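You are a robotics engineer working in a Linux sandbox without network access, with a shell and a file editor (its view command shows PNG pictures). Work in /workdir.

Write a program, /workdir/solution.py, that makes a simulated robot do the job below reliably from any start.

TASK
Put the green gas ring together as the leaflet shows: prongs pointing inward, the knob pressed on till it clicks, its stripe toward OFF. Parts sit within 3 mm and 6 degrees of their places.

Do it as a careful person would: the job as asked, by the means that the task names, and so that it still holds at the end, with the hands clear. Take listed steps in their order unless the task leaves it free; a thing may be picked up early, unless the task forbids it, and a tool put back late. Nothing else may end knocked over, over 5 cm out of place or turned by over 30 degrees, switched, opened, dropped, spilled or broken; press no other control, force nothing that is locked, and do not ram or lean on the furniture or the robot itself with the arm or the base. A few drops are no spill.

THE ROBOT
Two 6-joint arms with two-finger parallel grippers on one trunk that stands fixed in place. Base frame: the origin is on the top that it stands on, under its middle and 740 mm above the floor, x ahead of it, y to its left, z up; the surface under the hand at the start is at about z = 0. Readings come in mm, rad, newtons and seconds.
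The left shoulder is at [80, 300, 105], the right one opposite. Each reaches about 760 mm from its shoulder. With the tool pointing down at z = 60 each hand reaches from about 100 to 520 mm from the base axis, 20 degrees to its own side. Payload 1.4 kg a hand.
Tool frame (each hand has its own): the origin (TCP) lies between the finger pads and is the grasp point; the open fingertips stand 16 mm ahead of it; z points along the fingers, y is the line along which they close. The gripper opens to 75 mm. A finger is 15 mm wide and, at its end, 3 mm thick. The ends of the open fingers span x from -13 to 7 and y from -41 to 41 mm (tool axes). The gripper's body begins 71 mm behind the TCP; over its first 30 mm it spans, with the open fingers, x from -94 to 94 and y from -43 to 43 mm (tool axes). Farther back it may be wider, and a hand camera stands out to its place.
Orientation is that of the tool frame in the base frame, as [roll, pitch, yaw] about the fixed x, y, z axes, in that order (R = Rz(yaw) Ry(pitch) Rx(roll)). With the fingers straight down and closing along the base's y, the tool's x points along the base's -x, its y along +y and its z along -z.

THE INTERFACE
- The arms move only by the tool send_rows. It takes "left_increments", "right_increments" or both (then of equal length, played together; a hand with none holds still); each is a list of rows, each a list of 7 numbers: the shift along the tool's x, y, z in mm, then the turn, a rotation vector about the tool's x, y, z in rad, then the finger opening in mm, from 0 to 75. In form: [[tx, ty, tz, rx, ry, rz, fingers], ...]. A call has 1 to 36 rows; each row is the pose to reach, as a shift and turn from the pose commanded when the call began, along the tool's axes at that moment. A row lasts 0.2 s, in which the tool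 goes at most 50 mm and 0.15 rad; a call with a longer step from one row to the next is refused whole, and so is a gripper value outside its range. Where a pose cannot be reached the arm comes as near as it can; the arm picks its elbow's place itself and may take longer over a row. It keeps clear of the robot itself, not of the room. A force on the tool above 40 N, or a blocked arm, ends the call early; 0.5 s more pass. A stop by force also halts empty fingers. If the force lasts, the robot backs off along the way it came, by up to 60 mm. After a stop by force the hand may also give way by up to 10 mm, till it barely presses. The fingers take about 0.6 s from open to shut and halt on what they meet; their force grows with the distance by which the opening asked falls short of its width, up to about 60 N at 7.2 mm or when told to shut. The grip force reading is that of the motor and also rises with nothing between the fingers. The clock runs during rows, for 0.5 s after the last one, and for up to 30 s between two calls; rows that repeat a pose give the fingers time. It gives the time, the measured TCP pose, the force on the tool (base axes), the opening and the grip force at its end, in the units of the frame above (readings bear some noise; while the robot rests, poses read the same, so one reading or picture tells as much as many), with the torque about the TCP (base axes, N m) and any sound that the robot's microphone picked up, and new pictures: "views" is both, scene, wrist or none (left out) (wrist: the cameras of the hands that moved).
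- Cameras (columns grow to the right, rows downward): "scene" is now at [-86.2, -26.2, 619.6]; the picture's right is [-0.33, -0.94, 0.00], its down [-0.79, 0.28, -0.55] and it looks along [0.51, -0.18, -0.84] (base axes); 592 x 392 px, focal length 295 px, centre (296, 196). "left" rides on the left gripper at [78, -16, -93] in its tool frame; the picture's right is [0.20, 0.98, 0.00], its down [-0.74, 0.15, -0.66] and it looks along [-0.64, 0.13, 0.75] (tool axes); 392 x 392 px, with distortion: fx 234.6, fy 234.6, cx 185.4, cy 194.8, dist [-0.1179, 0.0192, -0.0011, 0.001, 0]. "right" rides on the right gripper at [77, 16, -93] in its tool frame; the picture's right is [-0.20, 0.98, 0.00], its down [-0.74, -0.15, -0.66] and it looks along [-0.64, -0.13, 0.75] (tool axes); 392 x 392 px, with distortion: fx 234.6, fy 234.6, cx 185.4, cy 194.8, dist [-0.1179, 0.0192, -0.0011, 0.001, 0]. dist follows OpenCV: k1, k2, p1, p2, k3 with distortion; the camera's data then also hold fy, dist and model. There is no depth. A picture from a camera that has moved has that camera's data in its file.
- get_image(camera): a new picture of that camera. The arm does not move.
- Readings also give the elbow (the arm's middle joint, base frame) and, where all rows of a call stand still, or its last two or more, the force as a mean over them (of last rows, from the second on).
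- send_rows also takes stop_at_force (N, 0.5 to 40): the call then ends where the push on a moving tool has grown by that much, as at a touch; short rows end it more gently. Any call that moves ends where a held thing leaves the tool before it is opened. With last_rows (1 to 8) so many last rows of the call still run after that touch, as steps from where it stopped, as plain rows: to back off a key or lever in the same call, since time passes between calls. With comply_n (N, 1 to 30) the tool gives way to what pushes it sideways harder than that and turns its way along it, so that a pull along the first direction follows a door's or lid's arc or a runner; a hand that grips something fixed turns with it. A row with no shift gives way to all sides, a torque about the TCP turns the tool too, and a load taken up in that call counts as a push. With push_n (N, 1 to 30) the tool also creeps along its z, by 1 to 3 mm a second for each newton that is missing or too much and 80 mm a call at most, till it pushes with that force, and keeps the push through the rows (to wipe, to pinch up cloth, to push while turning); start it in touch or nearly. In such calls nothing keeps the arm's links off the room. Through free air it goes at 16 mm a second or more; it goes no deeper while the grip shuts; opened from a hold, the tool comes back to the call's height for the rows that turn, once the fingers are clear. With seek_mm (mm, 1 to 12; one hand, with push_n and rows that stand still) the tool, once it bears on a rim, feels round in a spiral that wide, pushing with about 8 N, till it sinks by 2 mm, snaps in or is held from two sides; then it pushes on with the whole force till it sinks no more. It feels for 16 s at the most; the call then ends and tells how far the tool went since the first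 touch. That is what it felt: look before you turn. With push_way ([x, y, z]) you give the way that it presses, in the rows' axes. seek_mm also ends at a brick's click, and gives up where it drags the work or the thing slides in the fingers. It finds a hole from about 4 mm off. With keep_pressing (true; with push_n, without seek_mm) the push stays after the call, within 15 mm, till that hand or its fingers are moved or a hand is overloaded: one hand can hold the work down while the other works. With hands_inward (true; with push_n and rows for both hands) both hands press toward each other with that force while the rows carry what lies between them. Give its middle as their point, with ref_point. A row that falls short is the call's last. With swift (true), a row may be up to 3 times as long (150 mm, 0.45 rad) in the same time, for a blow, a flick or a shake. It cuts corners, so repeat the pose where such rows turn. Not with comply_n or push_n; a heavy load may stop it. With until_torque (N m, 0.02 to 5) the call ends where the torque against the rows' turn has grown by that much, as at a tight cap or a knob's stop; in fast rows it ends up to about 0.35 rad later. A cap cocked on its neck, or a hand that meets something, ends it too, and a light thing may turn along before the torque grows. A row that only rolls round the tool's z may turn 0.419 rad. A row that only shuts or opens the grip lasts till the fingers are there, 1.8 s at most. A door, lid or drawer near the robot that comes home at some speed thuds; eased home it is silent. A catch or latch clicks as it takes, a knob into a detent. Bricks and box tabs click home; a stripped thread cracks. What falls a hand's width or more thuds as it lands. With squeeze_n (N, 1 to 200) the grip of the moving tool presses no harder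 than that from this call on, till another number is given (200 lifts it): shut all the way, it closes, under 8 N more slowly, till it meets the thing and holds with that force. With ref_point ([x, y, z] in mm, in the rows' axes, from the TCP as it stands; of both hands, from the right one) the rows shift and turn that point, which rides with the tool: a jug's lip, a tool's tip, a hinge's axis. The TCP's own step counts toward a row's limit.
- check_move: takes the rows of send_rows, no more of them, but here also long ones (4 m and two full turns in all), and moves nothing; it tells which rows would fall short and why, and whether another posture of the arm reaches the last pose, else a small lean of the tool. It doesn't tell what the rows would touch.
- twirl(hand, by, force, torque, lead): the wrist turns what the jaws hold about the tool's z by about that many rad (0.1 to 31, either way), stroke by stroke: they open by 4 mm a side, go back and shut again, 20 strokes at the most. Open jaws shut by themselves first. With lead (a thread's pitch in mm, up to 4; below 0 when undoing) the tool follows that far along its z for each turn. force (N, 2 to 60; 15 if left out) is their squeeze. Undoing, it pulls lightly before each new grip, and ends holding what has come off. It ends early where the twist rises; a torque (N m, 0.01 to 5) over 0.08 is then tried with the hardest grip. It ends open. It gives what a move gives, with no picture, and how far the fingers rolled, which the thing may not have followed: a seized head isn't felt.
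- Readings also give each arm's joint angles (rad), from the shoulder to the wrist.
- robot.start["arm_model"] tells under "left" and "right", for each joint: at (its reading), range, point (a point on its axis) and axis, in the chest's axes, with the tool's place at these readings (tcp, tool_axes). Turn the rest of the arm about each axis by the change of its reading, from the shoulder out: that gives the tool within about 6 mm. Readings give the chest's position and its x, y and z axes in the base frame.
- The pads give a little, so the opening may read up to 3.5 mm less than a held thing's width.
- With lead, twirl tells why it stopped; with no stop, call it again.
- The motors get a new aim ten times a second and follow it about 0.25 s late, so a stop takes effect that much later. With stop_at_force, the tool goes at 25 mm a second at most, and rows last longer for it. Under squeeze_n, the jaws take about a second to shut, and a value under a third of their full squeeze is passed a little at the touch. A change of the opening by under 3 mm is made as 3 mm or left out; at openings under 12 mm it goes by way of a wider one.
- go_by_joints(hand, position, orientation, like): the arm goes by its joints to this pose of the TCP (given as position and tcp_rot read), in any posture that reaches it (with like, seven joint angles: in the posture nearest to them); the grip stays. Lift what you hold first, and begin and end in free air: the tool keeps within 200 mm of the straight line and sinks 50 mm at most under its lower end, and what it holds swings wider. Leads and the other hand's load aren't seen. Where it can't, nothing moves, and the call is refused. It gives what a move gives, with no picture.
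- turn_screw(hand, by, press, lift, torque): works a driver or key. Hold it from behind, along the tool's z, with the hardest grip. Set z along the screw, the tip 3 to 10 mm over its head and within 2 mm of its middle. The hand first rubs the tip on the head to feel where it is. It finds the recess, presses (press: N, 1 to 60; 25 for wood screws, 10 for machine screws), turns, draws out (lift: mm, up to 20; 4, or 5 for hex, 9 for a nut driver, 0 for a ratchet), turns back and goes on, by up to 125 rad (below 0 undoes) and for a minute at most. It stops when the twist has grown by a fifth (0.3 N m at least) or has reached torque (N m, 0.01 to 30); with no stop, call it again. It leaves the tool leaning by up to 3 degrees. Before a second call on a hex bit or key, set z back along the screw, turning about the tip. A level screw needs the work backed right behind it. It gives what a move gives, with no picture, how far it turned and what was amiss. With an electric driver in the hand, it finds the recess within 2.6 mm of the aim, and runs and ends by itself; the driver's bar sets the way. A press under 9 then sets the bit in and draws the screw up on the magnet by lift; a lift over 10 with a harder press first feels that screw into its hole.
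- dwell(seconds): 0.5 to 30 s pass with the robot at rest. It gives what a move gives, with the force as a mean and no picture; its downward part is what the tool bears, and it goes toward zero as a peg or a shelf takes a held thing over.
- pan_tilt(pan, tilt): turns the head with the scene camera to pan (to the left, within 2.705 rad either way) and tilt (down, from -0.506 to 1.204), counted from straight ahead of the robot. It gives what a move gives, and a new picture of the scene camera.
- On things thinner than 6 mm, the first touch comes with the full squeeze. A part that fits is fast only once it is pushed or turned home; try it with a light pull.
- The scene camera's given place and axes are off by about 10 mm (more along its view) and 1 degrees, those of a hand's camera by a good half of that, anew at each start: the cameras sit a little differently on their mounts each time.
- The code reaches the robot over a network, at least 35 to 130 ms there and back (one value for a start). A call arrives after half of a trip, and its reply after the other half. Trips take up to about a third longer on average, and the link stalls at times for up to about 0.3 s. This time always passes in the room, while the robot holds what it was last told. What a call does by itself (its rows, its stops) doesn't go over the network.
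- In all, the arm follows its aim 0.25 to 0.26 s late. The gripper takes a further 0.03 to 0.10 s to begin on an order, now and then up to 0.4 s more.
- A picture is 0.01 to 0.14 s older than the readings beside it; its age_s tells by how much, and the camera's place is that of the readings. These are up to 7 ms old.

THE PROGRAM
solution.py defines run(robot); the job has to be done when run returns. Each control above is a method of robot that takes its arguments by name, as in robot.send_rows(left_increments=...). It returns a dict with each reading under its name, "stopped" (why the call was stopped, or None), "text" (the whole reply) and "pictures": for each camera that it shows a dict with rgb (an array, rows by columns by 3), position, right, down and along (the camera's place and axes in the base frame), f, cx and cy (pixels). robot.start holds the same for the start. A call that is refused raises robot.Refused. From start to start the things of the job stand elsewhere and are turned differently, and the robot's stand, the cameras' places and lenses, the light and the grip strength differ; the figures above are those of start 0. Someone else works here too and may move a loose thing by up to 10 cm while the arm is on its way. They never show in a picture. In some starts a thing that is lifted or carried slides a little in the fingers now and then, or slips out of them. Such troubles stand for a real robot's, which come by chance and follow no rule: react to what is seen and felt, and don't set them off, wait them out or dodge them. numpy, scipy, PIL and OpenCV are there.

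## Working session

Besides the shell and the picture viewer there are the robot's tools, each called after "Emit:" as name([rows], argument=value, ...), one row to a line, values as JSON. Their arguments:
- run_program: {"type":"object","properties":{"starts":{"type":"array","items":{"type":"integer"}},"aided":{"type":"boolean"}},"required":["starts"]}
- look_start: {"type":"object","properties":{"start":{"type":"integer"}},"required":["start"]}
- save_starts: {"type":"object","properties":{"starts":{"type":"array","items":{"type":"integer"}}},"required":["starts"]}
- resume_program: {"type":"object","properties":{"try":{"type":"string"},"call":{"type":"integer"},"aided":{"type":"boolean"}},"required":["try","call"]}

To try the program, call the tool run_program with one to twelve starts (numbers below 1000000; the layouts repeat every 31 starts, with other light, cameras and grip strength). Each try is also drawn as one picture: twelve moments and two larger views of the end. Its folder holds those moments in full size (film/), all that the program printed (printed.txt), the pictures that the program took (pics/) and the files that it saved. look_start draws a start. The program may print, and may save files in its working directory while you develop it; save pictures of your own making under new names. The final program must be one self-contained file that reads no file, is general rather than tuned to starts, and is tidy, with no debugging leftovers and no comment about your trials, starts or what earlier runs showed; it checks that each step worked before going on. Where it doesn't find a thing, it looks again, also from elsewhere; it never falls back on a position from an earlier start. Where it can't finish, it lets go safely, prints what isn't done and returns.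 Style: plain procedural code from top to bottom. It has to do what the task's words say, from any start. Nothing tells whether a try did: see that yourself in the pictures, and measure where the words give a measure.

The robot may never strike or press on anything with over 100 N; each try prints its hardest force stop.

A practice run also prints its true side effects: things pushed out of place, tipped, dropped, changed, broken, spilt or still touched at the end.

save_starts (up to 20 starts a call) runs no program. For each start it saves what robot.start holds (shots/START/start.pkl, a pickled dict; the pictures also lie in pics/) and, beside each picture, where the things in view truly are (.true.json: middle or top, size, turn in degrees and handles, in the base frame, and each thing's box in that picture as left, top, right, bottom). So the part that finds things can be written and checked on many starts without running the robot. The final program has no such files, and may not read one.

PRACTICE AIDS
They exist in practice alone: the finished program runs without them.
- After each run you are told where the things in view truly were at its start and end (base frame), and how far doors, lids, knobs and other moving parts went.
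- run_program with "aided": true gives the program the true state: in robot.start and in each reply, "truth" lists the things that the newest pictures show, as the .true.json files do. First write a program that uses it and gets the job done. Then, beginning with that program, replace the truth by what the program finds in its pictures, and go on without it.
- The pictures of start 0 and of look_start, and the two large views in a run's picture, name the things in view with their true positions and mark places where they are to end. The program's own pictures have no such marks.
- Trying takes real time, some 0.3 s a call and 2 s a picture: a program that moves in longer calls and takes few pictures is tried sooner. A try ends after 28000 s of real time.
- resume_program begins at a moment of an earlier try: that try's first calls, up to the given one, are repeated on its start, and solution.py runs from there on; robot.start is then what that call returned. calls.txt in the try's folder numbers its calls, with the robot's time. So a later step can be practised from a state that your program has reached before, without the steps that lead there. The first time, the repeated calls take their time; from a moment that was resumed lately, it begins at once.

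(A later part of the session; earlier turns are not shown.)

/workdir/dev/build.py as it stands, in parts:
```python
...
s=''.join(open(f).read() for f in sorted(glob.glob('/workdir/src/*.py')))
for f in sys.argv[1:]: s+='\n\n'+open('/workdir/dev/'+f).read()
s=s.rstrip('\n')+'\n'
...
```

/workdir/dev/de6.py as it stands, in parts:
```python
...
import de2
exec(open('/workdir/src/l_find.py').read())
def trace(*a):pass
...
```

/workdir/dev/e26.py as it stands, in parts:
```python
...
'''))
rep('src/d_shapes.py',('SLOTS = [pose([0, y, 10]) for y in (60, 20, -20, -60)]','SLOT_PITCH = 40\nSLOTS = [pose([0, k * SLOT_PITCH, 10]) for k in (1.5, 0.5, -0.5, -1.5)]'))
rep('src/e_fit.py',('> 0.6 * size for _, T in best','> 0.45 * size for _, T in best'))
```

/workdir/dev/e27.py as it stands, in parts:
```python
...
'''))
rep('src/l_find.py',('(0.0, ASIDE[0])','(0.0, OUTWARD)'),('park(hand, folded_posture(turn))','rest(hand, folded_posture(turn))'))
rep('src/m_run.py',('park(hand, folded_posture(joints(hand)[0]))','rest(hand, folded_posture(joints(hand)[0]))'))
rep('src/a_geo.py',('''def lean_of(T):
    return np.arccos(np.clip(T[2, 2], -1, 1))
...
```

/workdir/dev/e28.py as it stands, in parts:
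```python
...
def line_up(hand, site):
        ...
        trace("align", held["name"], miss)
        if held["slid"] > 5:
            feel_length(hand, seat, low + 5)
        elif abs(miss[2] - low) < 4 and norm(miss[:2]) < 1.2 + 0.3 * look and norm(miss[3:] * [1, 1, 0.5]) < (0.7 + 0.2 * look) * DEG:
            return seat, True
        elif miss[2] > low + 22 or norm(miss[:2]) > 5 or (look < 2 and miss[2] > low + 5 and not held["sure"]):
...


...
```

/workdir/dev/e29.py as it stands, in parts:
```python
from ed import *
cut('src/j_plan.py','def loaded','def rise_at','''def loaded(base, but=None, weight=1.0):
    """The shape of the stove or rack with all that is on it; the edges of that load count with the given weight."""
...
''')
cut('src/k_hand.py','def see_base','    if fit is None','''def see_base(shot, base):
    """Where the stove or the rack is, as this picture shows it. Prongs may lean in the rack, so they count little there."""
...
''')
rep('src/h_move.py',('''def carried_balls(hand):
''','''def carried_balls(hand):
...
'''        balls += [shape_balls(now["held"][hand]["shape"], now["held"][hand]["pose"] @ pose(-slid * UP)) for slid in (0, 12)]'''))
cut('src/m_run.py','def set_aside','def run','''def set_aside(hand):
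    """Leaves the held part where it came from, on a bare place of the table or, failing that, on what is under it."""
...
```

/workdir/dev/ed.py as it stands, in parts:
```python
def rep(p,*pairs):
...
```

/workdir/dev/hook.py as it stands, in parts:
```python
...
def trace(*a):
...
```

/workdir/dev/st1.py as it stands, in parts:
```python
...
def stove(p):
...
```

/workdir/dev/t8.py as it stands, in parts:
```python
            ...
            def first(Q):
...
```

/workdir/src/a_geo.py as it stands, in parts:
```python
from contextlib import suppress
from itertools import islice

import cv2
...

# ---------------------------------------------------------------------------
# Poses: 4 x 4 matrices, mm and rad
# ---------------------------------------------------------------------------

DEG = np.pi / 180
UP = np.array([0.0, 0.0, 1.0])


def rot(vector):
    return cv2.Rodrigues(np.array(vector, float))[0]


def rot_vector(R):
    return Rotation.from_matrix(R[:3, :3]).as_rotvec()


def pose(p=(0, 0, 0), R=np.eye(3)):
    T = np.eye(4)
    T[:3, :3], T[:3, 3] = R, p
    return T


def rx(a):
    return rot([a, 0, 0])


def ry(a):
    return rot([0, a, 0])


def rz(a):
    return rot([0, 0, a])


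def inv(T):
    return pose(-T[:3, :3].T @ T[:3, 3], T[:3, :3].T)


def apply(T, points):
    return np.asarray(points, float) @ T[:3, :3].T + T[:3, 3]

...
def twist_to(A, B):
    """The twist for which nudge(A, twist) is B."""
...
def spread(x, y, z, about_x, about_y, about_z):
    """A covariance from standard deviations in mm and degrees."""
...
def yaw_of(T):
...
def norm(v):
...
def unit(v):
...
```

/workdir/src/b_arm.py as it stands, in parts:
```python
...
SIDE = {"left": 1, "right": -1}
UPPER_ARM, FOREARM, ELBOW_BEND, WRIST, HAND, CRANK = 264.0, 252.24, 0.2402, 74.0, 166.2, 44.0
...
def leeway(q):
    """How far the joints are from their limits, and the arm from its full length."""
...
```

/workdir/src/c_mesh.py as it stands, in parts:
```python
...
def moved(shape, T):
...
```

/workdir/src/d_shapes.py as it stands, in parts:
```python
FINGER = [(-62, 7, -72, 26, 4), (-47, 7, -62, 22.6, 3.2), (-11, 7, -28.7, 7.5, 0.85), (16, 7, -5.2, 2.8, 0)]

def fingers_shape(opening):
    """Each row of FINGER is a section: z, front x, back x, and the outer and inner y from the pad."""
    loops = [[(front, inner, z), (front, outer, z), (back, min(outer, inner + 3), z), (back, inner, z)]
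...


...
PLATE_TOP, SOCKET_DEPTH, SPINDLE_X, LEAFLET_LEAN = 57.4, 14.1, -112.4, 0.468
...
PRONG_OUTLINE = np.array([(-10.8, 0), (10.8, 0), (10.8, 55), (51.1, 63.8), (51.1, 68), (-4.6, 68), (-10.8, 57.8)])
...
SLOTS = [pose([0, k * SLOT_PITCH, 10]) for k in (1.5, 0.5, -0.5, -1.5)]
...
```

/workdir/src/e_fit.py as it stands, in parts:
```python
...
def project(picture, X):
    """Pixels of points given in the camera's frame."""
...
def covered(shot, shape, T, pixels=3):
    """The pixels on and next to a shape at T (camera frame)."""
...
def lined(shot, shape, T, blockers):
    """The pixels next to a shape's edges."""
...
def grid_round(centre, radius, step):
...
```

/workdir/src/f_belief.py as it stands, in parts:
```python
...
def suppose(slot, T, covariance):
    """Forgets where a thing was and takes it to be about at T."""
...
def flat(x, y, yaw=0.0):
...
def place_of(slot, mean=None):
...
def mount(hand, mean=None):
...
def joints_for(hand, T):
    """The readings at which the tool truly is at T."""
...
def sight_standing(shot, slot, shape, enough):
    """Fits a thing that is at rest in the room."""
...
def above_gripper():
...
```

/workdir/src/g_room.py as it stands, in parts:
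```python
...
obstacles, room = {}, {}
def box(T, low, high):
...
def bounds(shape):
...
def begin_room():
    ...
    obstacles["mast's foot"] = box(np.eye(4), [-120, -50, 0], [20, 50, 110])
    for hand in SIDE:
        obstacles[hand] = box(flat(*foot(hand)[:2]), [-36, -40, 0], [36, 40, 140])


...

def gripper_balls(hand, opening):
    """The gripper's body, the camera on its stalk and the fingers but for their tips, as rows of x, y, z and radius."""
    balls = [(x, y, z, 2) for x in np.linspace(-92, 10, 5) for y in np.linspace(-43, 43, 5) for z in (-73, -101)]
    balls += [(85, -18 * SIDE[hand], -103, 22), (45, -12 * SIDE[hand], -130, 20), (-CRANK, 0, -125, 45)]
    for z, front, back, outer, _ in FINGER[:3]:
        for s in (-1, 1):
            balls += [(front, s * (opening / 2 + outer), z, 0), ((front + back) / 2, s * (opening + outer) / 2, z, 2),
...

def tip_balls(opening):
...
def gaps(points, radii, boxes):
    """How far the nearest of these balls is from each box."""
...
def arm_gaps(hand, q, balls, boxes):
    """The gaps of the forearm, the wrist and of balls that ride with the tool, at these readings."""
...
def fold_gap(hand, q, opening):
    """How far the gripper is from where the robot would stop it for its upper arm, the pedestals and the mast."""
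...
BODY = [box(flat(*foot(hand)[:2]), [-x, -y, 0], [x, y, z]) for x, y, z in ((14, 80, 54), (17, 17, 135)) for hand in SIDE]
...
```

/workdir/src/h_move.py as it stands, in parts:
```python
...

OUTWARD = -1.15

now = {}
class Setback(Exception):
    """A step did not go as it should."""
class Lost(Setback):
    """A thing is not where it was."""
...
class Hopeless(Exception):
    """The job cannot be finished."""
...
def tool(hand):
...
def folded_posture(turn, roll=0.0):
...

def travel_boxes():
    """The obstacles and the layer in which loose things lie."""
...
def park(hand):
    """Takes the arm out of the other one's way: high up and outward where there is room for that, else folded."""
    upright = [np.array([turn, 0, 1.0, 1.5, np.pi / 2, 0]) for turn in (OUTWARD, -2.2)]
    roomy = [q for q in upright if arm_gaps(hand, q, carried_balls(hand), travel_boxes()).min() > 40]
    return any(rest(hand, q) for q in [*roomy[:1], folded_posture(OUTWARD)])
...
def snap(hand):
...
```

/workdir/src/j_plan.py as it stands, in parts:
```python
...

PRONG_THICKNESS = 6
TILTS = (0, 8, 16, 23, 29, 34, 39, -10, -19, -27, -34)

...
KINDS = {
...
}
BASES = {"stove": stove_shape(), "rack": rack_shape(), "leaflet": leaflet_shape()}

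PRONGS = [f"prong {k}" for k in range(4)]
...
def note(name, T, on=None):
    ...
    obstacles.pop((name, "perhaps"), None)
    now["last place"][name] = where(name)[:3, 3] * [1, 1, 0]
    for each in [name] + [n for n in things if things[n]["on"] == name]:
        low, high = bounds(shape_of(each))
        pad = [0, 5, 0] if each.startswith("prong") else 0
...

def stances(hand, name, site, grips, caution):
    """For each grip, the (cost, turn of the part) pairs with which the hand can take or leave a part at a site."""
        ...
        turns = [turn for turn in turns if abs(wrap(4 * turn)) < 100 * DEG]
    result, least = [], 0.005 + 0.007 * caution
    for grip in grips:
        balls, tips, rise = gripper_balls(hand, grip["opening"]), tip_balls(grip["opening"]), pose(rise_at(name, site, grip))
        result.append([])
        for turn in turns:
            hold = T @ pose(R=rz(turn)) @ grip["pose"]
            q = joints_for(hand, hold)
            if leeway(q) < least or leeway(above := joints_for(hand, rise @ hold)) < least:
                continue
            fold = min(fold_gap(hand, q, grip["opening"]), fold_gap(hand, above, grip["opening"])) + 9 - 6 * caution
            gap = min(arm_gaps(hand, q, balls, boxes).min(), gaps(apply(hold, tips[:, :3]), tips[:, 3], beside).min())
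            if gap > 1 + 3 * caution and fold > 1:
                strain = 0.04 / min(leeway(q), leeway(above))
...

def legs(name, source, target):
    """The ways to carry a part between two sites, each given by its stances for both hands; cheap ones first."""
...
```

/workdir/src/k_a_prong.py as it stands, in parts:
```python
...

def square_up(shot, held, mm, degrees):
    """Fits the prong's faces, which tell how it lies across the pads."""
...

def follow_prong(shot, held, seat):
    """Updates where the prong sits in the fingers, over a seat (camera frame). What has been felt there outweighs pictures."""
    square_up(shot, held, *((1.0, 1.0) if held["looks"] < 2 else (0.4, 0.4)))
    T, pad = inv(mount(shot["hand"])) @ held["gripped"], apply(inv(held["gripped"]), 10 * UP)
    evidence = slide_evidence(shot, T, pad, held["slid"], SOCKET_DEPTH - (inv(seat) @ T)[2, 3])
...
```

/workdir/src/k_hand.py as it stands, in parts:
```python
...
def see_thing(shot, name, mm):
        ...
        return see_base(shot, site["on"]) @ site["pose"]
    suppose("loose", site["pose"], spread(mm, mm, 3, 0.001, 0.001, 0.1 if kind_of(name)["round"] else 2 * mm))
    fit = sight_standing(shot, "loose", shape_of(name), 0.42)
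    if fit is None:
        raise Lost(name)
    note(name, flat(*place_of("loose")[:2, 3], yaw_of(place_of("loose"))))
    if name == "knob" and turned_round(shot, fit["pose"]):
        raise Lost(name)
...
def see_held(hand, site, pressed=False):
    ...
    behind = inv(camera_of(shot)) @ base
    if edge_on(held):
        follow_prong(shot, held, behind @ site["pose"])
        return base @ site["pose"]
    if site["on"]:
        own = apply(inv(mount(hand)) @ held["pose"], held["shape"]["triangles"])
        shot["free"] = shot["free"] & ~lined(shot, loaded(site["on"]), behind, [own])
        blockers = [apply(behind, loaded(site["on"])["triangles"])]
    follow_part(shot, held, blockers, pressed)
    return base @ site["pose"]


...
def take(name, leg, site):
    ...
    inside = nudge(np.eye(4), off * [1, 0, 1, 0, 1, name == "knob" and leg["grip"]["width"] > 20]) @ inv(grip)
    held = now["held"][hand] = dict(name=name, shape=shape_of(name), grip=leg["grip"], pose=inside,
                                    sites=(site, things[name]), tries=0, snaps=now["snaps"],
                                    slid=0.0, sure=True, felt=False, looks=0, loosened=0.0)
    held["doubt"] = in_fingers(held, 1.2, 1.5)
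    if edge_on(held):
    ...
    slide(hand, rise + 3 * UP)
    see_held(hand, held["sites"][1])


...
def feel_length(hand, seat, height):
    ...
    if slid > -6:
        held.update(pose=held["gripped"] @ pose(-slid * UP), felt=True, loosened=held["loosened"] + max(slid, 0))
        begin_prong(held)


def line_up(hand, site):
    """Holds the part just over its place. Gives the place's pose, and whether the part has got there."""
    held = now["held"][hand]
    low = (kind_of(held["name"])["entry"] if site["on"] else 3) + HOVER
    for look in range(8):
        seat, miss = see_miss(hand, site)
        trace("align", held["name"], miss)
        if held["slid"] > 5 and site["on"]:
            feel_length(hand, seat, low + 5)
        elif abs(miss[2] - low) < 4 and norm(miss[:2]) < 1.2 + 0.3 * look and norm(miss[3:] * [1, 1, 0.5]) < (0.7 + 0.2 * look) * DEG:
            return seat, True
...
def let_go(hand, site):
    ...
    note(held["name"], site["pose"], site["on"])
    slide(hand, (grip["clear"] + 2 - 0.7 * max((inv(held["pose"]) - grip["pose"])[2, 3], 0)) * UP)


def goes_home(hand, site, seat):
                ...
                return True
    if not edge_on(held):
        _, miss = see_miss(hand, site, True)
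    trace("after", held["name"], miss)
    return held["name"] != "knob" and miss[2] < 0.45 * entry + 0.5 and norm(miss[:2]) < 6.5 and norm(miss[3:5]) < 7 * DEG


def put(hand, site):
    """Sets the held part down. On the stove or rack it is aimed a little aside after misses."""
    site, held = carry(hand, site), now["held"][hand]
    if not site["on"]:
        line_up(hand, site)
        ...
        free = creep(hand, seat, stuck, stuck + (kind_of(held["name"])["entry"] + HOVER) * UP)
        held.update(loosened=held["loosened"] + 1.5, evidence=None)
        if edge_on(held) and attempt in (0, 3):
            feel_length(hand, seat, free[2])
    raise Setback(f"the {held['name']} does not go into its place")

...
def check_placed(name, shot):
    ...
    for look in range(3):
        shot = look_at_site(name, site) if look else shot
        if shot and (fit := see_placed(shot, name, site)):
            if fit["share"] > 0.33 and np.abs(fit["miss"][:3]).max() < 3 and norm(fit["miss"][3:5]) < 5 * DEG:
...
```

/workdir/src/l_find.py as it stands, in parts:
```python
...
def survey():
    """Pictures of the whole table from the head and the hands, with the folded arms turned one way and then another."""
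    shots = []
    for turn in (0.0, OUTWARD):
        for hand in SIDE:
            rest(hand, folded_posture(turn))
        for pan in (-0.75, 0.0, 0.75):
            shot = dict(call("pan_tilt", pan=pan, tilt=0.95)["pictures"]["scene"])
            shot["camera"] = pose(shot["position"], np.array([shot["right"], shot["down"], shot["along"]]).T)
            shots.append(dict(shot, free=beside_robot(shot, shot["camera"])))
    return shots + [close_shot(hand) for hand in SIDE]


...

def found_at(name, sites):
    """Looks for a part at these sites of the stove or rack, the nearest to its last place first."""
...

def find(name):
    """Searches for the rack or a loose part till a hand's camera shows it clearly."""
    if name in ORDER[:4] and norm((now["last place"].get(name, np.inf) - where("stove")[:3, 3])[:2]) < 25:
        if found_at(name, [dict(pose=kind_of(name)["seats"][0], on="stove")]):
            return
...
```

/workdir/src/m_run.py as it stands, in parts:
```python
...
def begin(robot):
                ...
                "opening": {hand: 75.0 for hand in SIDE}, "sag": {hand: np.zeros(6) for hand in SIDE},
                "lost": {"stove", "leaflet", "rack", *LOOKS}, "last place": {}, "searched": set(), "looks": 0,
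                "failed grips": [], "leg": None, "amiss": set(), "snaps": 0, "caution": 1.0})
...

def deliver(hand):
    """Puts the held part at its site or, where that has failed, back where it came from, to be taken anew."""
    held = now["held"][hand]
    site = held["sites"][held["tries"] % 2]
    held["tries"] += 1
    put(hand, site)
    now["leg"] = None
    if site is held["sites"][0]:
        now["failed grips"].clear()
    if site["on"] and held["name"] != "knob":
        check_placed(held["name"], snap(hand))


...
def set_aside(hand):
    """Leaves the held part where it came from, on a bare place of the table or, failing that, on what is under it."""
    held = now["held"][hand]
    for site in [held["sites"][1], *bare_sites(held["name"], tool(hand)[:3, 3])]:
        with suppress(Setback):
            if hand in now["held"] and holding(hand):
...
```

View /workdir/v/a.png

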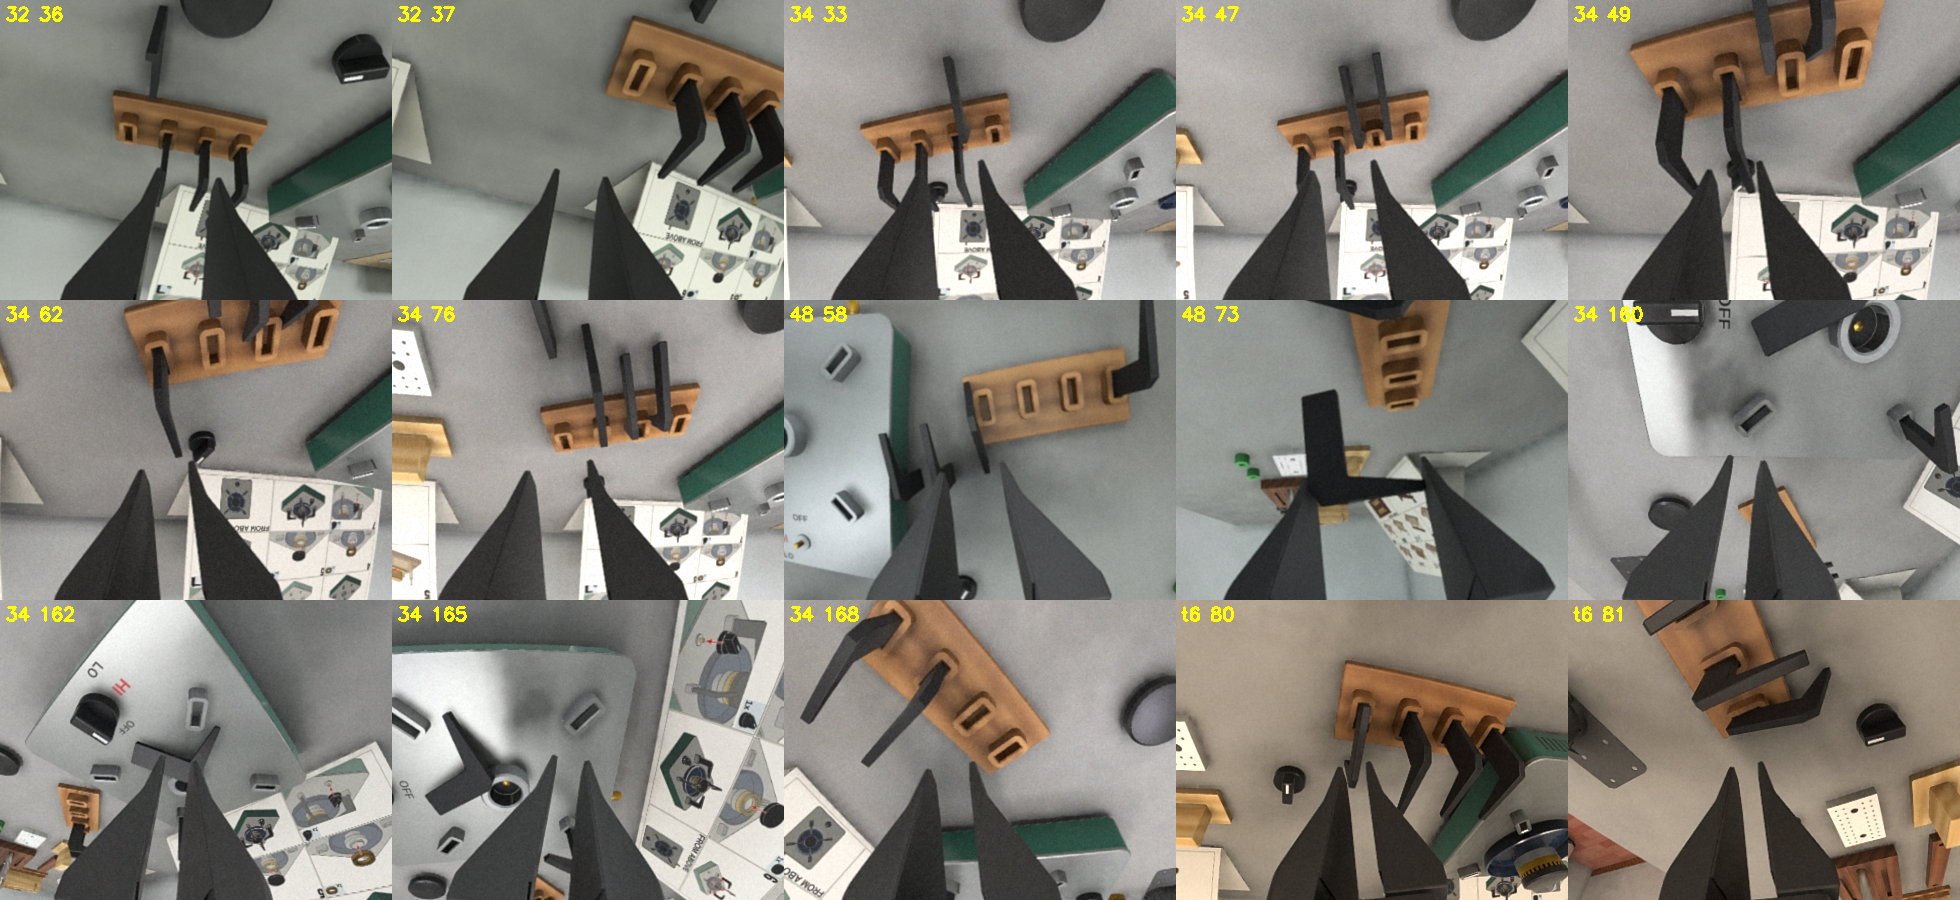

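```bash
cd /workdir; cp -r src dev/src_bak8; cat dev/ed.py; cat > dev/e40.py <<'E'
import sys;sys.path.insert(0,'/workdir/dev')
from ed import *
rep('src/a_geo.py',("from itertools import islice\n","from functools import cache\nfrom itertools import islice, product\n"))
rep('src/d_shapes.py',("def fingers_shape(opening):","@cache\ndef fingers_shape(opening):"))
rep('src/g_room.py',
('''def gripper_balls(hand, opening):
    """The gripper's body, the camera on its stalk and the fingers but for their tips, as rows of x, y, z and radius."""
    balls = [(x, y, z, 2) for x in np.linspace(-92, 10, 5) for y in np.linspace(-43, 43, 5) for z in (-73, -101)]
    balls += [(85, -18 * SIDE[hand], -103, 22), (45, -12 * SIDE[hand], -130, 20), (-CRANK, 0, -125, 45)]
    for z, front, back, outer, _ in FINGER[:3]:
''','''@cache
def gripper_balls(hand, opening=None):
    """The gripper's body, the camera on its stalk and any fingers but for their tips, as rows of x, y, z and radius."""
    balls = [(x, y, z, 2) for x in np.linspace(-92, 10, 5) for y in np.linspace(-43, 43, 5) for z in (-73, -101)]
    balls += [(85, -18 * SIDE[hand], -103, 22), (45, -12 * SIDE[hand], -130, 20), (-CRANK, 0, -125, 45)]
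    for z, front, back, outer, _ in FINGER[:3] if opening is not None else []:
'''))
rep('src/h_move.py',
('''def travel_boxes():''','''def upright_posture(turn):
    return np.array([turn, 0.0, 1.0, 1.5, np.pi / 2, 0.0])


def travel_boxes():'''),
("OUTWARD = -1.15\n","OUTWARD, BACKWARD = -1.15, -2.2\n"),
('''    upright = [np.array([turn, 0, 1.0, 1.5, np.pi / 2, 0]) for turn in (OUTWARD, -2.2)]
    roomy = [q for q in upright if''','''    upright = [upright_posture(turn) for turn in (OUTWARD, BACKWARD)]
    roomy = [q for q in upright if'''))
rep('src/j_plan.py',
("PRONG_THICKNESS = 6\n","PRONG_THICKNESS, LEG_WIDTH = 6, 21.6\n"),
('''BASES = {"stove"''','''
# A prong may lie anyhow: it is then taken by its faces from any side, or across its leg. On the table it rests
# on its foot, on its foot and the tip of its arm, on its back, or on either face.
ODD_GRIPS = [grip for z, angle in product((29, 42, 55), range(0, 360, 10))
             for grip in grips(-6, 45, PRONG_THICKNESS, 20, (0, 180), [0], cost=2 + abs(z - 42) / 8, frame=pose([1, 0, z], ry(angle * DEG)))]
ODD_GRIPS += [grip for z, face in product((29, 42), (-90, 90))
              for grip in grips(-2.4, 25, LEG_WIDTH, 38, (-90, 90), (-37, -30, -18, 0, 18, 30, 37), cost=4 + (42 - z) / 8,
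                                frame=pose([0, 0, z], rx(face * DEG)))]
PRONG_RESTS = [np.eye(3), ry(57.7 * DEG), ry(-np.pi / 2), rx(np.pi / 2), rx(-np.pi / 2)]

BASES = {"stove"'''),
('''def stances(hand, name, site, grips, caution):''','''def relief(name, T):
    """A function that gives the height of points near T over all else that stands there, which counts as 2 mm wider."""
    corner, heights = T[:2, 3] - 200, np.zeros((400, 400), np.float32)
    near = [n for n in things if n not in (name, "leaflet") and n in obstacles and gaps(T[None, :3, 3], 0, [obstacles[n]])[0] < 150]
    triangles = [triangle for n in near for triangle in apply(where(n), shape_of(n)["triangles"])]
    for triangle in sorted(triangles, key=lambda triangle: triangle[:, 2].max()):
        cv2.fillConvexPoly(heights, (triangle[:, :2] - corner)[:, ::-1].round().astype(np.int32), triangle[:, 2].max())
    heights = maximum_filter(heights, 5)
    return lambda points: points[:, 2] - map_coordinates(heights, (points[:, :2] - corner).T, order=0)


def fingers_fit(height_over, hold, grip):
    """Whether the fingers can come down and shut. Across a leg that lies flat they reach down to what is under it."""
    points = np.vstack([fingers_shape(opening)["edges"][:, :3] for opening in (grip["opening"], grip["width"])])
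    return height_over(apply(hold, points)).min() > (-1 if grip["width"] == LEG_WIDTH else 2.5)


def stances(hand, name, site, grips, caution):'''),
('''    result, least = [], 0.005 + 0.007 * caution
    for grip in grips:
        balls, tips, rise = gripper_balls(hand, grip["opening"]), tip_balls(grip["opening"]), pose(rise_at(name, site, grip))
        result.append([])
        for turn in turns:
            hold = T @ pose(R=rz(turn)) @ grip["pose"]
            q = joints_for(hand, hold)
            if leeway(q) < least or leeway(above := joints_for(hand, rise @ hold)) < least:
                continue
            fold = min(fold_gap(hand, q, grip["opening"]), fold_gap(hand, above, grip["opening"])) + 9 - 6 * caution
            gap = min(arm_gaps(hand, q, balls, boxes).min(), gaps(apply(hold, tips[:, :3]), tips[:, 3], beside).min())
''','''    height_over = relief(name, T) if name.startswith("prong") and not site["on"] else None
    result, least = [], 0.005 + 0.007 * caution
    for grip in grips:
        result.append([])
        for turn in turns:
            hold = T @ pose(R=rz(turn)) @ grip["pose"]
            if (hold[2, 2] > -0.4 or leeway(q := joints_for(hand, hold)) < least
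                    or leeway(above := joints_for(hand, pose(rise_at(name, site, grip)) @ hold)) < least):
                continue
            fold = min(fold_gap(hand, q, grip["opening"]), fold_gap(hand, above, grip["opening"])) + 9 - 6 * caution
            if height_over:
                gap = fingers_fit(height_over, hold, grip) and arm_gaps(hand, q, gripper_balls(hand), boxes).min()
            else:
                tips = tip_balls(grip["opening"])
                gap = min(arm_gaps(hand, q, gripper_balls(hand, grip["opening"]), boxes).min(),
                          gaps(apply(hold, tips[:, :3]), tips[:, 3], beside).min())
'''))
s=open('/workdir/src/j_plan.py').read()
s=s[:s.index('def legs(name, source, target):')]+'''def all_stances(name, site, grips):
    """For each hand and grip, the stances for taking a part at a site and those for leaving it there."""
    leaves = [found for hand in SIDE for found in stances(hand, name, site, grips, now["caution"])]
    on_edge = abs(in_room(site)[2, 1]) < 0.6
    return [[] if on_edge and grip["width"] == LEG_WIDTH else found for grip, found in zip(grips * 2, leaves)], leaves


def legs(grips, source, target):
    """The ways to carry a part between two sites, which are given by their stances; cheap ones first."""
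    found = [dict(cost=cost + leaves[0][0] + grip_cost(hand, grip), hand=hand, grip=grip, turn=turn, last_turn=leaves[0][1])
             for (hand, grip), takes, leaves in zip(product(SIDE, grips), source[0], target[1])
             if leaves for cost, turn in takes]
    return sorted(found, key=lambda leg: leg["cost"])


def leg_costs(grips, options):
    """What the cheapest leg costs from each site to each other one."""
    takes, leaves = (np.array([[found[0][0] if found else np.inf for found in option[k]] for option in options]) for k in (0, 1))
    return (takes[:, None] + leaves + [grip_cost(hand, grip) for hand, grip in product(SIDE, grips)]).min(2)


def bare_sites(name, middle):
    """Places among the kit, near a point, where a part can be set down, to be taken again with another hand or grip."""
    boxes = [b for n, b in obstacles.items() if n not in (name, "table")] + BODY
    bare = cv2.convexHull(np.vstack(room["kit"])[:, :2].astype(np.float32))
    radius, chosen = np.ptp(bounds(shape_of(name)), axis=0).max() / 2, []
    for p in sorted(grid_round(middle, 450, 30) + 10 * UP, key=lambda p: norm(p - middle)):
        if (all(norm(p - c) > 80 for c in chosen) and gaps(p[None], radius + 30, boxes).min() > 0
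                and cv2.pointPolygonTest(bare, tuple(p[:2]), True) > radius):
            chosen.append(p)
    rests = PRONG_RESTS if name.startswith("prong") else [np.eye(3)]
    yaws = [0] if kind_of(name)["round"] else np.arange(0, 360, 45) * DEG
    sites = []
    for R in rests:
        low, high = bounds(moved(shape_of(name), pose(R=R)))
        rest = pose(-np.r_[(low + high)[:2] / 2, low[2]], R)
        sites += [dict(pose=flat(p[0], p[1], yaw) @ rest, on=None) for p in chosen[:4 if len(rests) > 1 else 8] for yaw in yaws]
    return sites


def plan_part(name):
    """The part, the next site on its way to its seat, and the legs that lead there."""
    seat = min(kind_of(name)["seats"], key=lambda T: norm((where("stove") @ T - where(name))[:3, 3]))
    sites, grips = [things[name], dict(pose=seat, on="stove")], kind_of(name)["grips"]
    options = [all_stances(name, site, grips) for site in sites]
    if leg_costs(grips, options)[0, 1] > 13 and name not in PRONGS:
        sites += bare_sites(name, (where(name) + in_room(sites[1]))[:3, 3] / 2)
        options += [all_stances(name, site, grips) for site in sites[2:]]
    costs, before = dijkstra(leg_costs(grips, options), indices=0, return_predecessors=True)
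    if np.isinf(costs[1]):
        now["caution"] /= 2
        raise Setback(f"the {name} is out of reach") if things[name]["on"] else Lost(name)
    end = 1
    while before[end] > 0:
        end = before[end]
    return name, sites[end], legs(grips, options[0], options[end])


def free_sites():
    """The sockets of the stove and the slots of the rack that no prong stands in."""
    sites = [dict(pose=T, on="stove") for T in KINDS["prong"]["seats"]] + [dict(pose=T, on="rack") for T in SLOTS]
    return [site for site in sites if site["on"] in things
            and all(norm((in_room(site) - where(name))[:3, 3]) > 20 for name in PRONGS if name in obstacles)]


def plan_prong():
    """The same for the prongs, which may stop at any free slot or socket; the socket that is hardest to serve comes first."""
    known, free, grips = [name for name in PRONGS if name in obstacles], free_sites(), KINDS["prong"]["grips"]
    lying = [name for name in known if not things[name]["on"]]
    if lying:
        free, grips = free + bare_sites("prong", where(lying[0])[:3, 3]), grips + ODD_GRIPS
    options = [all_stances(name, things[name], grips) for name in known] + [all_stances("prong", site, grips) for site in free]
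    waiting = [i for i, name in enumerate(known) if not seated(name)]
    steps = leg_costs(grips, options)
    steps[:, [i for i, name in enumerate(known) if seated(name)]] -= 3
    steps[:, [i for i, name in enumerate(known) if name in lying]] = np.inf
    costs, before, _ = dijkstra(steps, indices=waiting, return_predecessors=True, min_only=True)
    ends = [i for i, site in enumerate(free, len(known)) if site["on"] == "stove" and costs[i] < np.inf]
    if not ends:
        now["caution"] /= 2
        raise Lost(lying[0]) if lying else Setback("the prongs are out of reach")
    end = max(ends, key=lambda i: costs[i])
    while before[end] >= len(known):
        end = before[end]
    return known[before[end]], free[end - len(known)], legs(grips, options[before[end]], options[end])


'''
open('/workdir/src/j_plan.py','w').write(s)
s=open('/workdir/src/k_a_prong.py').read()
a,b=s.index('def square_up'),s.index('def follow_prong')
s=s[:a]+s[b:]
s=s.replace('''    square_up(shot, held, *((1.0, 1.0) if held["looks"] < 2 else (0.4, 0.4)))\n''','')
open('/workdir/src/k_a_prong.py','w').write(s)
rep('src/k_hand.py',
('''    suppose("loose", site["pose"], spread(mm, mm, 3, 0.001, 0.001, 0.1 if kind_of(name)["round"] else 2 * mm))
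    fit = sight_standing(shot, "loose", shape_of(name), 0.42)
    if fit is None:
        raise Lost(name)
    note(name, flat(*place_of("loose")[:2, 3], yaw_of(place_of("loose"))))
''','''    tilt, turn = (0.4, 1.5) if name in PRONGS else (0.001, 0.1 if kind_of(name)["round"] else 2 * mm)
    suppose("loose", site["pose"], spread(mm, mm, 3, tilt, tilt, turn))
    fit = sight_standing(shot, "loose", shape_of(name), 0.25 if name in PRONGS else 0.3 + 0.025 * mm)
    if fit is None:
        raise Lost(name)
    note(name, pose([*place_of("loose")[:2, 3], site["pose"][2, 3]], place_of("loose")[:3, :3]))
'''),
('''    if edge_on(held):
        follow_prong(shot, held, behind @ site["pose"])
        return base @ site["pose"]
    if site["on"]:
        own = apply(inv(mount(hand)) @ held["pose"], held["shape"]["triangles"])
        shot["free"] = shot["free"] & ~lined(shot, loaded(site["on"]), behind, [own])
        blockers = [apply(behind, loaded(site["on"])["triangles"])]
    follow_part(shot, held, blockers, pressed)
    return base @ site["pose"]
''','''    if not edge_on(held):
        if site["on"]:
            own = apply(inv(mount(hand)) @ held["pose"], held["shape"]["triangles"])
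            shot["free"] = shot["free"] & ~lined(shot, loaded(site["on"]), behind, [own])
            blockers = [apply(behind, loaded(site["on"])["triangles"])]
        follow_part(shot, held, blockers, pressed)
    elif site["on"]:
        follow_prong(shot, held, behind @ site["pose"])
    return base @ site["pose"]
'''),
('''    held = now["held"][hand] = dict(name=name, shape=shape_of(name), grip=leg["grip"], pose=inside,
                                    sites=(site, things[name]), tries=0, snaps=now["snaps"],
                                    slid=0.0, sure=True, felt=False, looks=0, loosened=0.0)
''','''    source = things[name]
    held = now["held"][hand] = dict(name=name, shape=shape_of(name), grip=leg["grip"], pose=inside, target=site,
                                    sites=[site, source] if source["on"] else [site], snaps=now["snaps"],
                                    slid=0.0, sure=True, felt=False, looks=0, loosened=0.0 if source["on"] else 8.0)
'''),
('''    see_held(hand, held["sites"][1])
''','''    see_held(hand, source)


def slid_by(held):
    return (inv(held["pose"]) - held["grip"]["pose"])[2, 3]


def hangs_loose(held):
    """Whether a prong has slid so far that it may have swung round in the fingers."""
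    return edge_on(held) and slid_by(held) > 15
'''),
('''        held.update(pose=held["gripped"] @ pose(-slid * UP), felt=True, loosened=held["loosened"] + max(slid, 0))
        begin_prong(held)
''','''        held.update(pose=held["gripped"] @ pose(-slid * UP), felt=True, loosened=held["loosened"] + max(slid, 0))
        begin_prong(held)
    return slid > -6
'''),
('''    low = (kind_of(held["name"])["entry"] if site["on"] else 3) + HOVER
''','''    low = kind_of(held["name"])["entry"] + HOVER
'''),
('''        if held["slid"] > 5 and site["on"]:
            feel_length(hand, seat, low + 5)
''','''        if held["slid"] > 5:
            if not feel_length(hand, seat, low + 5):
                break
'''),
('''    slide(hand, (grip["clear"] + 2 - 0.7 * max((inv(held["pose"]) - grip["pose"])[2, 3], 0)) * UP)
''','''    if grip["width"] == LEG_WIDTH:
        slide(hand, -18 * tool(hand)[:3, 2])
    slide(hand, (grip["clear"] + 2 - 0.7 * max(slid_by(held), 0)) * UP)
'''),
('''        line_up(hand, site)
        press(hand, 2)
''','''        see_held(hand, site)
        settle(hand, pose(8 * UP) @ site["pose"] @ inv(held["pose"]), 3)
        press(hand, 2)
'''),
('''        held.update(loosened=held["loosened"] + 1.5, evidence=None)
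''','''        held.update(loosened=held["loosened"] + 1.5, evidence=None)
        if attempt and hangs_loose(held):
            break
'''),
('''        shot = look_at_site(name, site) if look else shot
''','''        shot = shot if shot and not look else look_at_site(name, site)
'''))
rep('src/l_find.py',
('''    """Pictures of the whole table from the head and the hands, with the folded arms turned one way and then another."""
    shots = []
    for turn in (0.0, OUTWARD):
        for hand in SIDE:
            rest(hand, folded_posture(turn))
        for pan in (-0.75, 0.0, 0.75):
''','''    """Pictures of the whole table from the hands and the head, with the arms folded, each time another way, and then upright."""
    folded, shots = folded_posture((OUTWARD, 0.0, -0.6, 0.6)[now["surveys"] % 4]), []
    now["surveys"] += 1
    for postures in ([folded], [folded_posture(BACKWARD), upright_posture(BACKWARD)]):
        for hand, q in product(SIDE, postures):
            rest(hand, q)
        shots = shots or [close_shot(hand) for hand in SIDE]
        for pan in (-0.75, 0.0, 0.75):
'''),
('''    return shots + [close_shot(hand) for hand in SIDE]
''','''    return shots[::-1]
'''))
s=open('/workdir/src/l_find.py').read()
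a,b=s.index('def found_at'),s.index('def find(name)')
s=s[:a]+'''def found_at(name, site):
    """Looks for a part at a site on the stove."""
    for _ in range(2):
        shot = look_at_site(name, site)
        fit = shot and see_placed(shot, name, site)
        if fit and fit["share"] > 0.42 and norm(fit["miss"][:2]) < 4 and fit["miss"][2] < 10:
            now["lost"].discard(name)
            note(name, site["pose"], site["on"])
            check_placed(name, shot)
            return True
    return False


'''+s[b:]
s=s.replace('''found_at(name, [dict(pose=kind_of(name)["seats"][0], on="stove")])''','''found_at(name, dict(pose=kind_of(name)["seats"][0], on="stove"))''')
s+='''# ---------------------------------------------------------------------------
# Finding a prong that may lie anyhow, by its dark outline in pictures from several sides
# ---------------------------------------------------------------------------

PRONG_MIDDLE = np.array([4.0, 0.0, 42.0])
PRONG_POINTS = np.array([(x, 0, z) for x, z in product(np.arange(-8, 50, 5.3), np.arange(2.5, 68, 5.25))
                         if cv2.pointPolygonTest(np.float32(PRONG_OUTLINE), (x, z), True) > 1]) - PRONG_MIDDLE


def iron_map(shot):
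    """1 where a picture is about as dark and colourless as the fingers, 0 where a known thing explains that, else -1."""
    colours = np.log(cv2.GaussianBlur(shot["rgb"].astype(np.float32), (0, 0), 0.7) + 10)
    fingers = above_gripper() & covered(shot, fingers_shape(shot["opening"]), inv(mount(shot["hand"])), 0)
    dark, usual = (np.median(colours[pixels], axis=0) for pixels in (fingers, shot["free"]))
    iron = np.clip(((dark + usual).mean() / 2 - colours.mean(2)) / 0.15, -1, 1)
    iron = np.minimum(iron, np.clip((0.2 - np.ptp(colours - dark, axis=2)) / 0.06, -1, 1))
    for name in set(things) & set(obstacles) - {"stove", "rack", "dish"}:
        iron[covered(shot, shape_of(name), inv(shot["camera"]) @ where(name), 4) & (iron > 0)] = 0
    return np.float32(iron * shot["free"])


def iron_at(shot, iron, points):
    return cv2.remap(iron, np.float32(project(shot, apply(inv(shot["camera"]), points))), None, cv2.INTER_LINEAR)


def outlined_prong(shots, place):
    """The pose near a place in which a prong covers the most iron in all these pictures; None if there is too little."""
    rng, maps = np.random.default_rng(0), [iron_map(shot) for shot in shots]
    grid = grid_round(place, 150, 4)[:, None] + np.arange(2, 130, 4)[:, None] * UP
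    seeds = grid[sum(iron_at(shot, cv2.dilate(iron, np.ones((3, 3))), grid) for shot, iron in zip(shots, maps)) > 1.5]
    if len(seeds) < 10:
        return None

    def rate(middles, turns, blur):
        R = turns.as_matrix()
        points, total = middles[:, None] + PRONG_POINTS @ R.transpose(0, 2, 1), 0
        for shot, iron in zip(shots, maps):
            facing = np.abs((R[:, :, 1] * unit(middles - shot["camera"][:3, 3])).sum(1))
            total += (0.3 + facing) * np.maximum(iron_at(shot, cv2.GaussianBlur(iron, (0, 0), blur), points).mean(1), -0.5)
        return total + 0.03 * np.minimum(points[..., 2].min(1) + 4, 0)

    middles, turns = rng.choice(seeds, 30000), Rotation.random(30000, rng)
    for keep, size in ((600, 4), (300, 3), (150, 2), (60, 1.4), (30, 1), (10, 0.6)):
        best = np.argsort(-rate(middles, turns, size))[:keep].repeat(30)
        jitter = size * rng.normal(size=(len(best), 6)) * (np.arange(len(best)) % 30 > 0)[:, None]
        middles, turns = middles[best] + jitter[:, :3], Rotation.from_rotvec(2.5 * DEG * jitter[:, 3:]) * turns[best]
        best = np.arange(0, len(best), 30) + rate(middles, turns, size).reshape(-1, 30).argmax(1)
        middles, turns = middles[best], turns[best]
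    ratings = rate(middles, turns, 1)
    best = ratings.argmax()
    trace("  outlined", len(seeds), ratings[best])
    return pose(middles[best], turns[best].as_matrix()) @ pose(-PRONG_MIDDLE) if ratings[best] > 0.5 else None


def measured_prong(shots, T):
    """The prong's pose as its edges give it, if they show in two of the pictures."""
    suppose("loose", T, spread(4, 4, 4, 4, 4, 4))
    face_on_first = sorted(shots, key=lambda shot: -abs(T[:3, 1] @ unit((T - shot["camera"])[:3, 3])))
    fits = [sight_standing(shot, "loose", shape_of("prong"), 0.35) for shot in face_on_first]
    trace("  measured", [fit and round(fit["share"], 2) for fit in fits], twist_to(T, place_of("loose")))
    return place_of("loose") if sum(fit is not None for fit in fits) >= 2 else None


def note_prong(name, T):
    """Records a prong as standing in a slot or socket, or else as resting on what is under it."""
    now["lost"].discard(name)
    for site in free_sites():
        miss = twist_to(in_room(site), T)
        if norm(miss[:3]) < 9 and norm(miss[3:]) < 12 * DEG:
            note(name, site["pose"], site["on"])
            return check_placed(name, None)
    normal = T[:3, 1] * np.sign(T[2, 1])
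    if normal[2] > np.cos(4 * DEG):
        T = pose(apply(T, PRONG_MIDDLE), rot(np.cross(normal, UP)) @ T[:3, :3]) @ pose(-PRONG_MIDDLE)
    heights = relief(name, T)(apply(T, shape_of(name)["edges"][:, :3]))
    note(name, pose(-min(heights[np.abs(heights) < 7], default=0) * UP) @ T)


def find_prong(name):
    last = now["last place"][name]
    for place in [last, *sorted(grid_round(last, 260, 170), key=lambda p: norm(p - last))]:
        level = PLATE_TOP * (gaps(place[None], 0, [obstacles["stove"]])[0] < 30)
        obstacles[name, "perhaps"] = box(pose(place), [-70, -70, 0], [70, 70, level + 65])
        shots = [look_at(place + (level + 20) * UP, 230, rz(now["looks"] * 60 * DEG)[:, 0]) for _ in range(3)]
        shots = [shot for shot in shots if shot]
        if len(shots) > 1 and (T := outlined_prong(shots, place)) is not None and (T := measured_prong(shots, T)) is not None:
            return note_prong(name, T)
    raise Hopeless(f"the {name} has fallen out of sight")


'''
open('/workdir/src/l_find.py','w').write(s)
rep('src/m_run.py',
('''"searched": set(), "looks": 0,''','''"searched": set(), "looks": 0, "surveys": 0,'''),
('''def deliver(hand):
    """Puts the held part at its site or, where that has failed, back where it came from, to be taken anew."""
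    held = now["held"][hand]
    site = held["sites"][held["tries"] % 2]
    held["tries"] += 1
    put(hand, site)
    now["leg"] = None
    if site is held["sites"][0]:
        now["failed grips"].clear()
    if site["on"] and held["name"] != "knob":
        check_placed(held["name"], snap(hand))
''','''def spare_sites(hand):
    """Bare places where the held part can be left, easy ones first."""
    held = now["held"][hand]
    rated = [(found[0][0], site) for site in bare_sites(held["name"], tool(hand)[:3, 3])
             for found in stances(hand, held["name"], site, [dict(held["grip"], pose=inv(held["pose"]))], 0) if found]
    return [site for _, site in sorted(rated, key=lambda r: r[0])]


def deliver(hand):
    """Puts the held part at its site or, where that has failed, back or on the bare table, to be taken anew."""
    held = now["held"][hand]
    held["sites"] = held["sites"] or spare_sites(hand)
    if not held["sites"]:
        raise Hopeless(f"there is no room for the {held['name']}")
    name, site = held["name"], held["sites"][0]
    put(hand, site)
    now["leg"] = None
    if site is held["target"]:
        now["failed grips"].clear()
    if site["on"] and name != "knob":
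        check_placed(name, None if name in PRONGS and held["loosened"] else snap(hand))
    elif name in PRONGS:
        lose(name)
'''),
('''        now["last place"][name] = where(name)[:3, 3] * [1, 1, 0]
        if things[name]["on"]:
''','''        now["last place"][name] = where(name)[:3, 3] * [1, 1, 0]
        if things[name]["on"] or name in PRONGS:
'''),
('''    for hand in SIDE:
        if hand in now["held"] and not holding(hand):
''','''    else:
        for held in now["held"].values():
            held["sites"] = [] if hangs_loose(held) else held["sites"][1:]
    for hand in SIDE:
        if hand in now["held"] and not holding(hand):
'''),
('''    """Leaves the held part where it came from, on a bare place of the table or, failing that, on what is under it."""
    held = now["held"][hand]
    for site in [held["sites"][1], *bare_sites(held["name"], tool(hand)[:3, 3])]:
''','''    """Leaves the held part on a bare place of the table or, failing that, on what is under it."""
    for site in spare_sites(hand)[:4]:
'''))
E
python3 dev/e40.py; cd dev; python3 build.py hook.py t5.py; python3 lint.py
```

```text
def rep(p,*pairs):
    p='/workdir/'+p;s=open(p).read()
    for a,b in pairs:
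        assert a in s,(p,a);s=s.replace(a,b)
    open(p,'w').write(s)
def cut(p,a,b,new):
    p='/workdir/'+p;s=open(p).read();i=s.index(a);j=s.index(b,i) if b else len(s)
    open(p,'w').write(s[:i]+new+s[j:])
2315 lines
unused []
```

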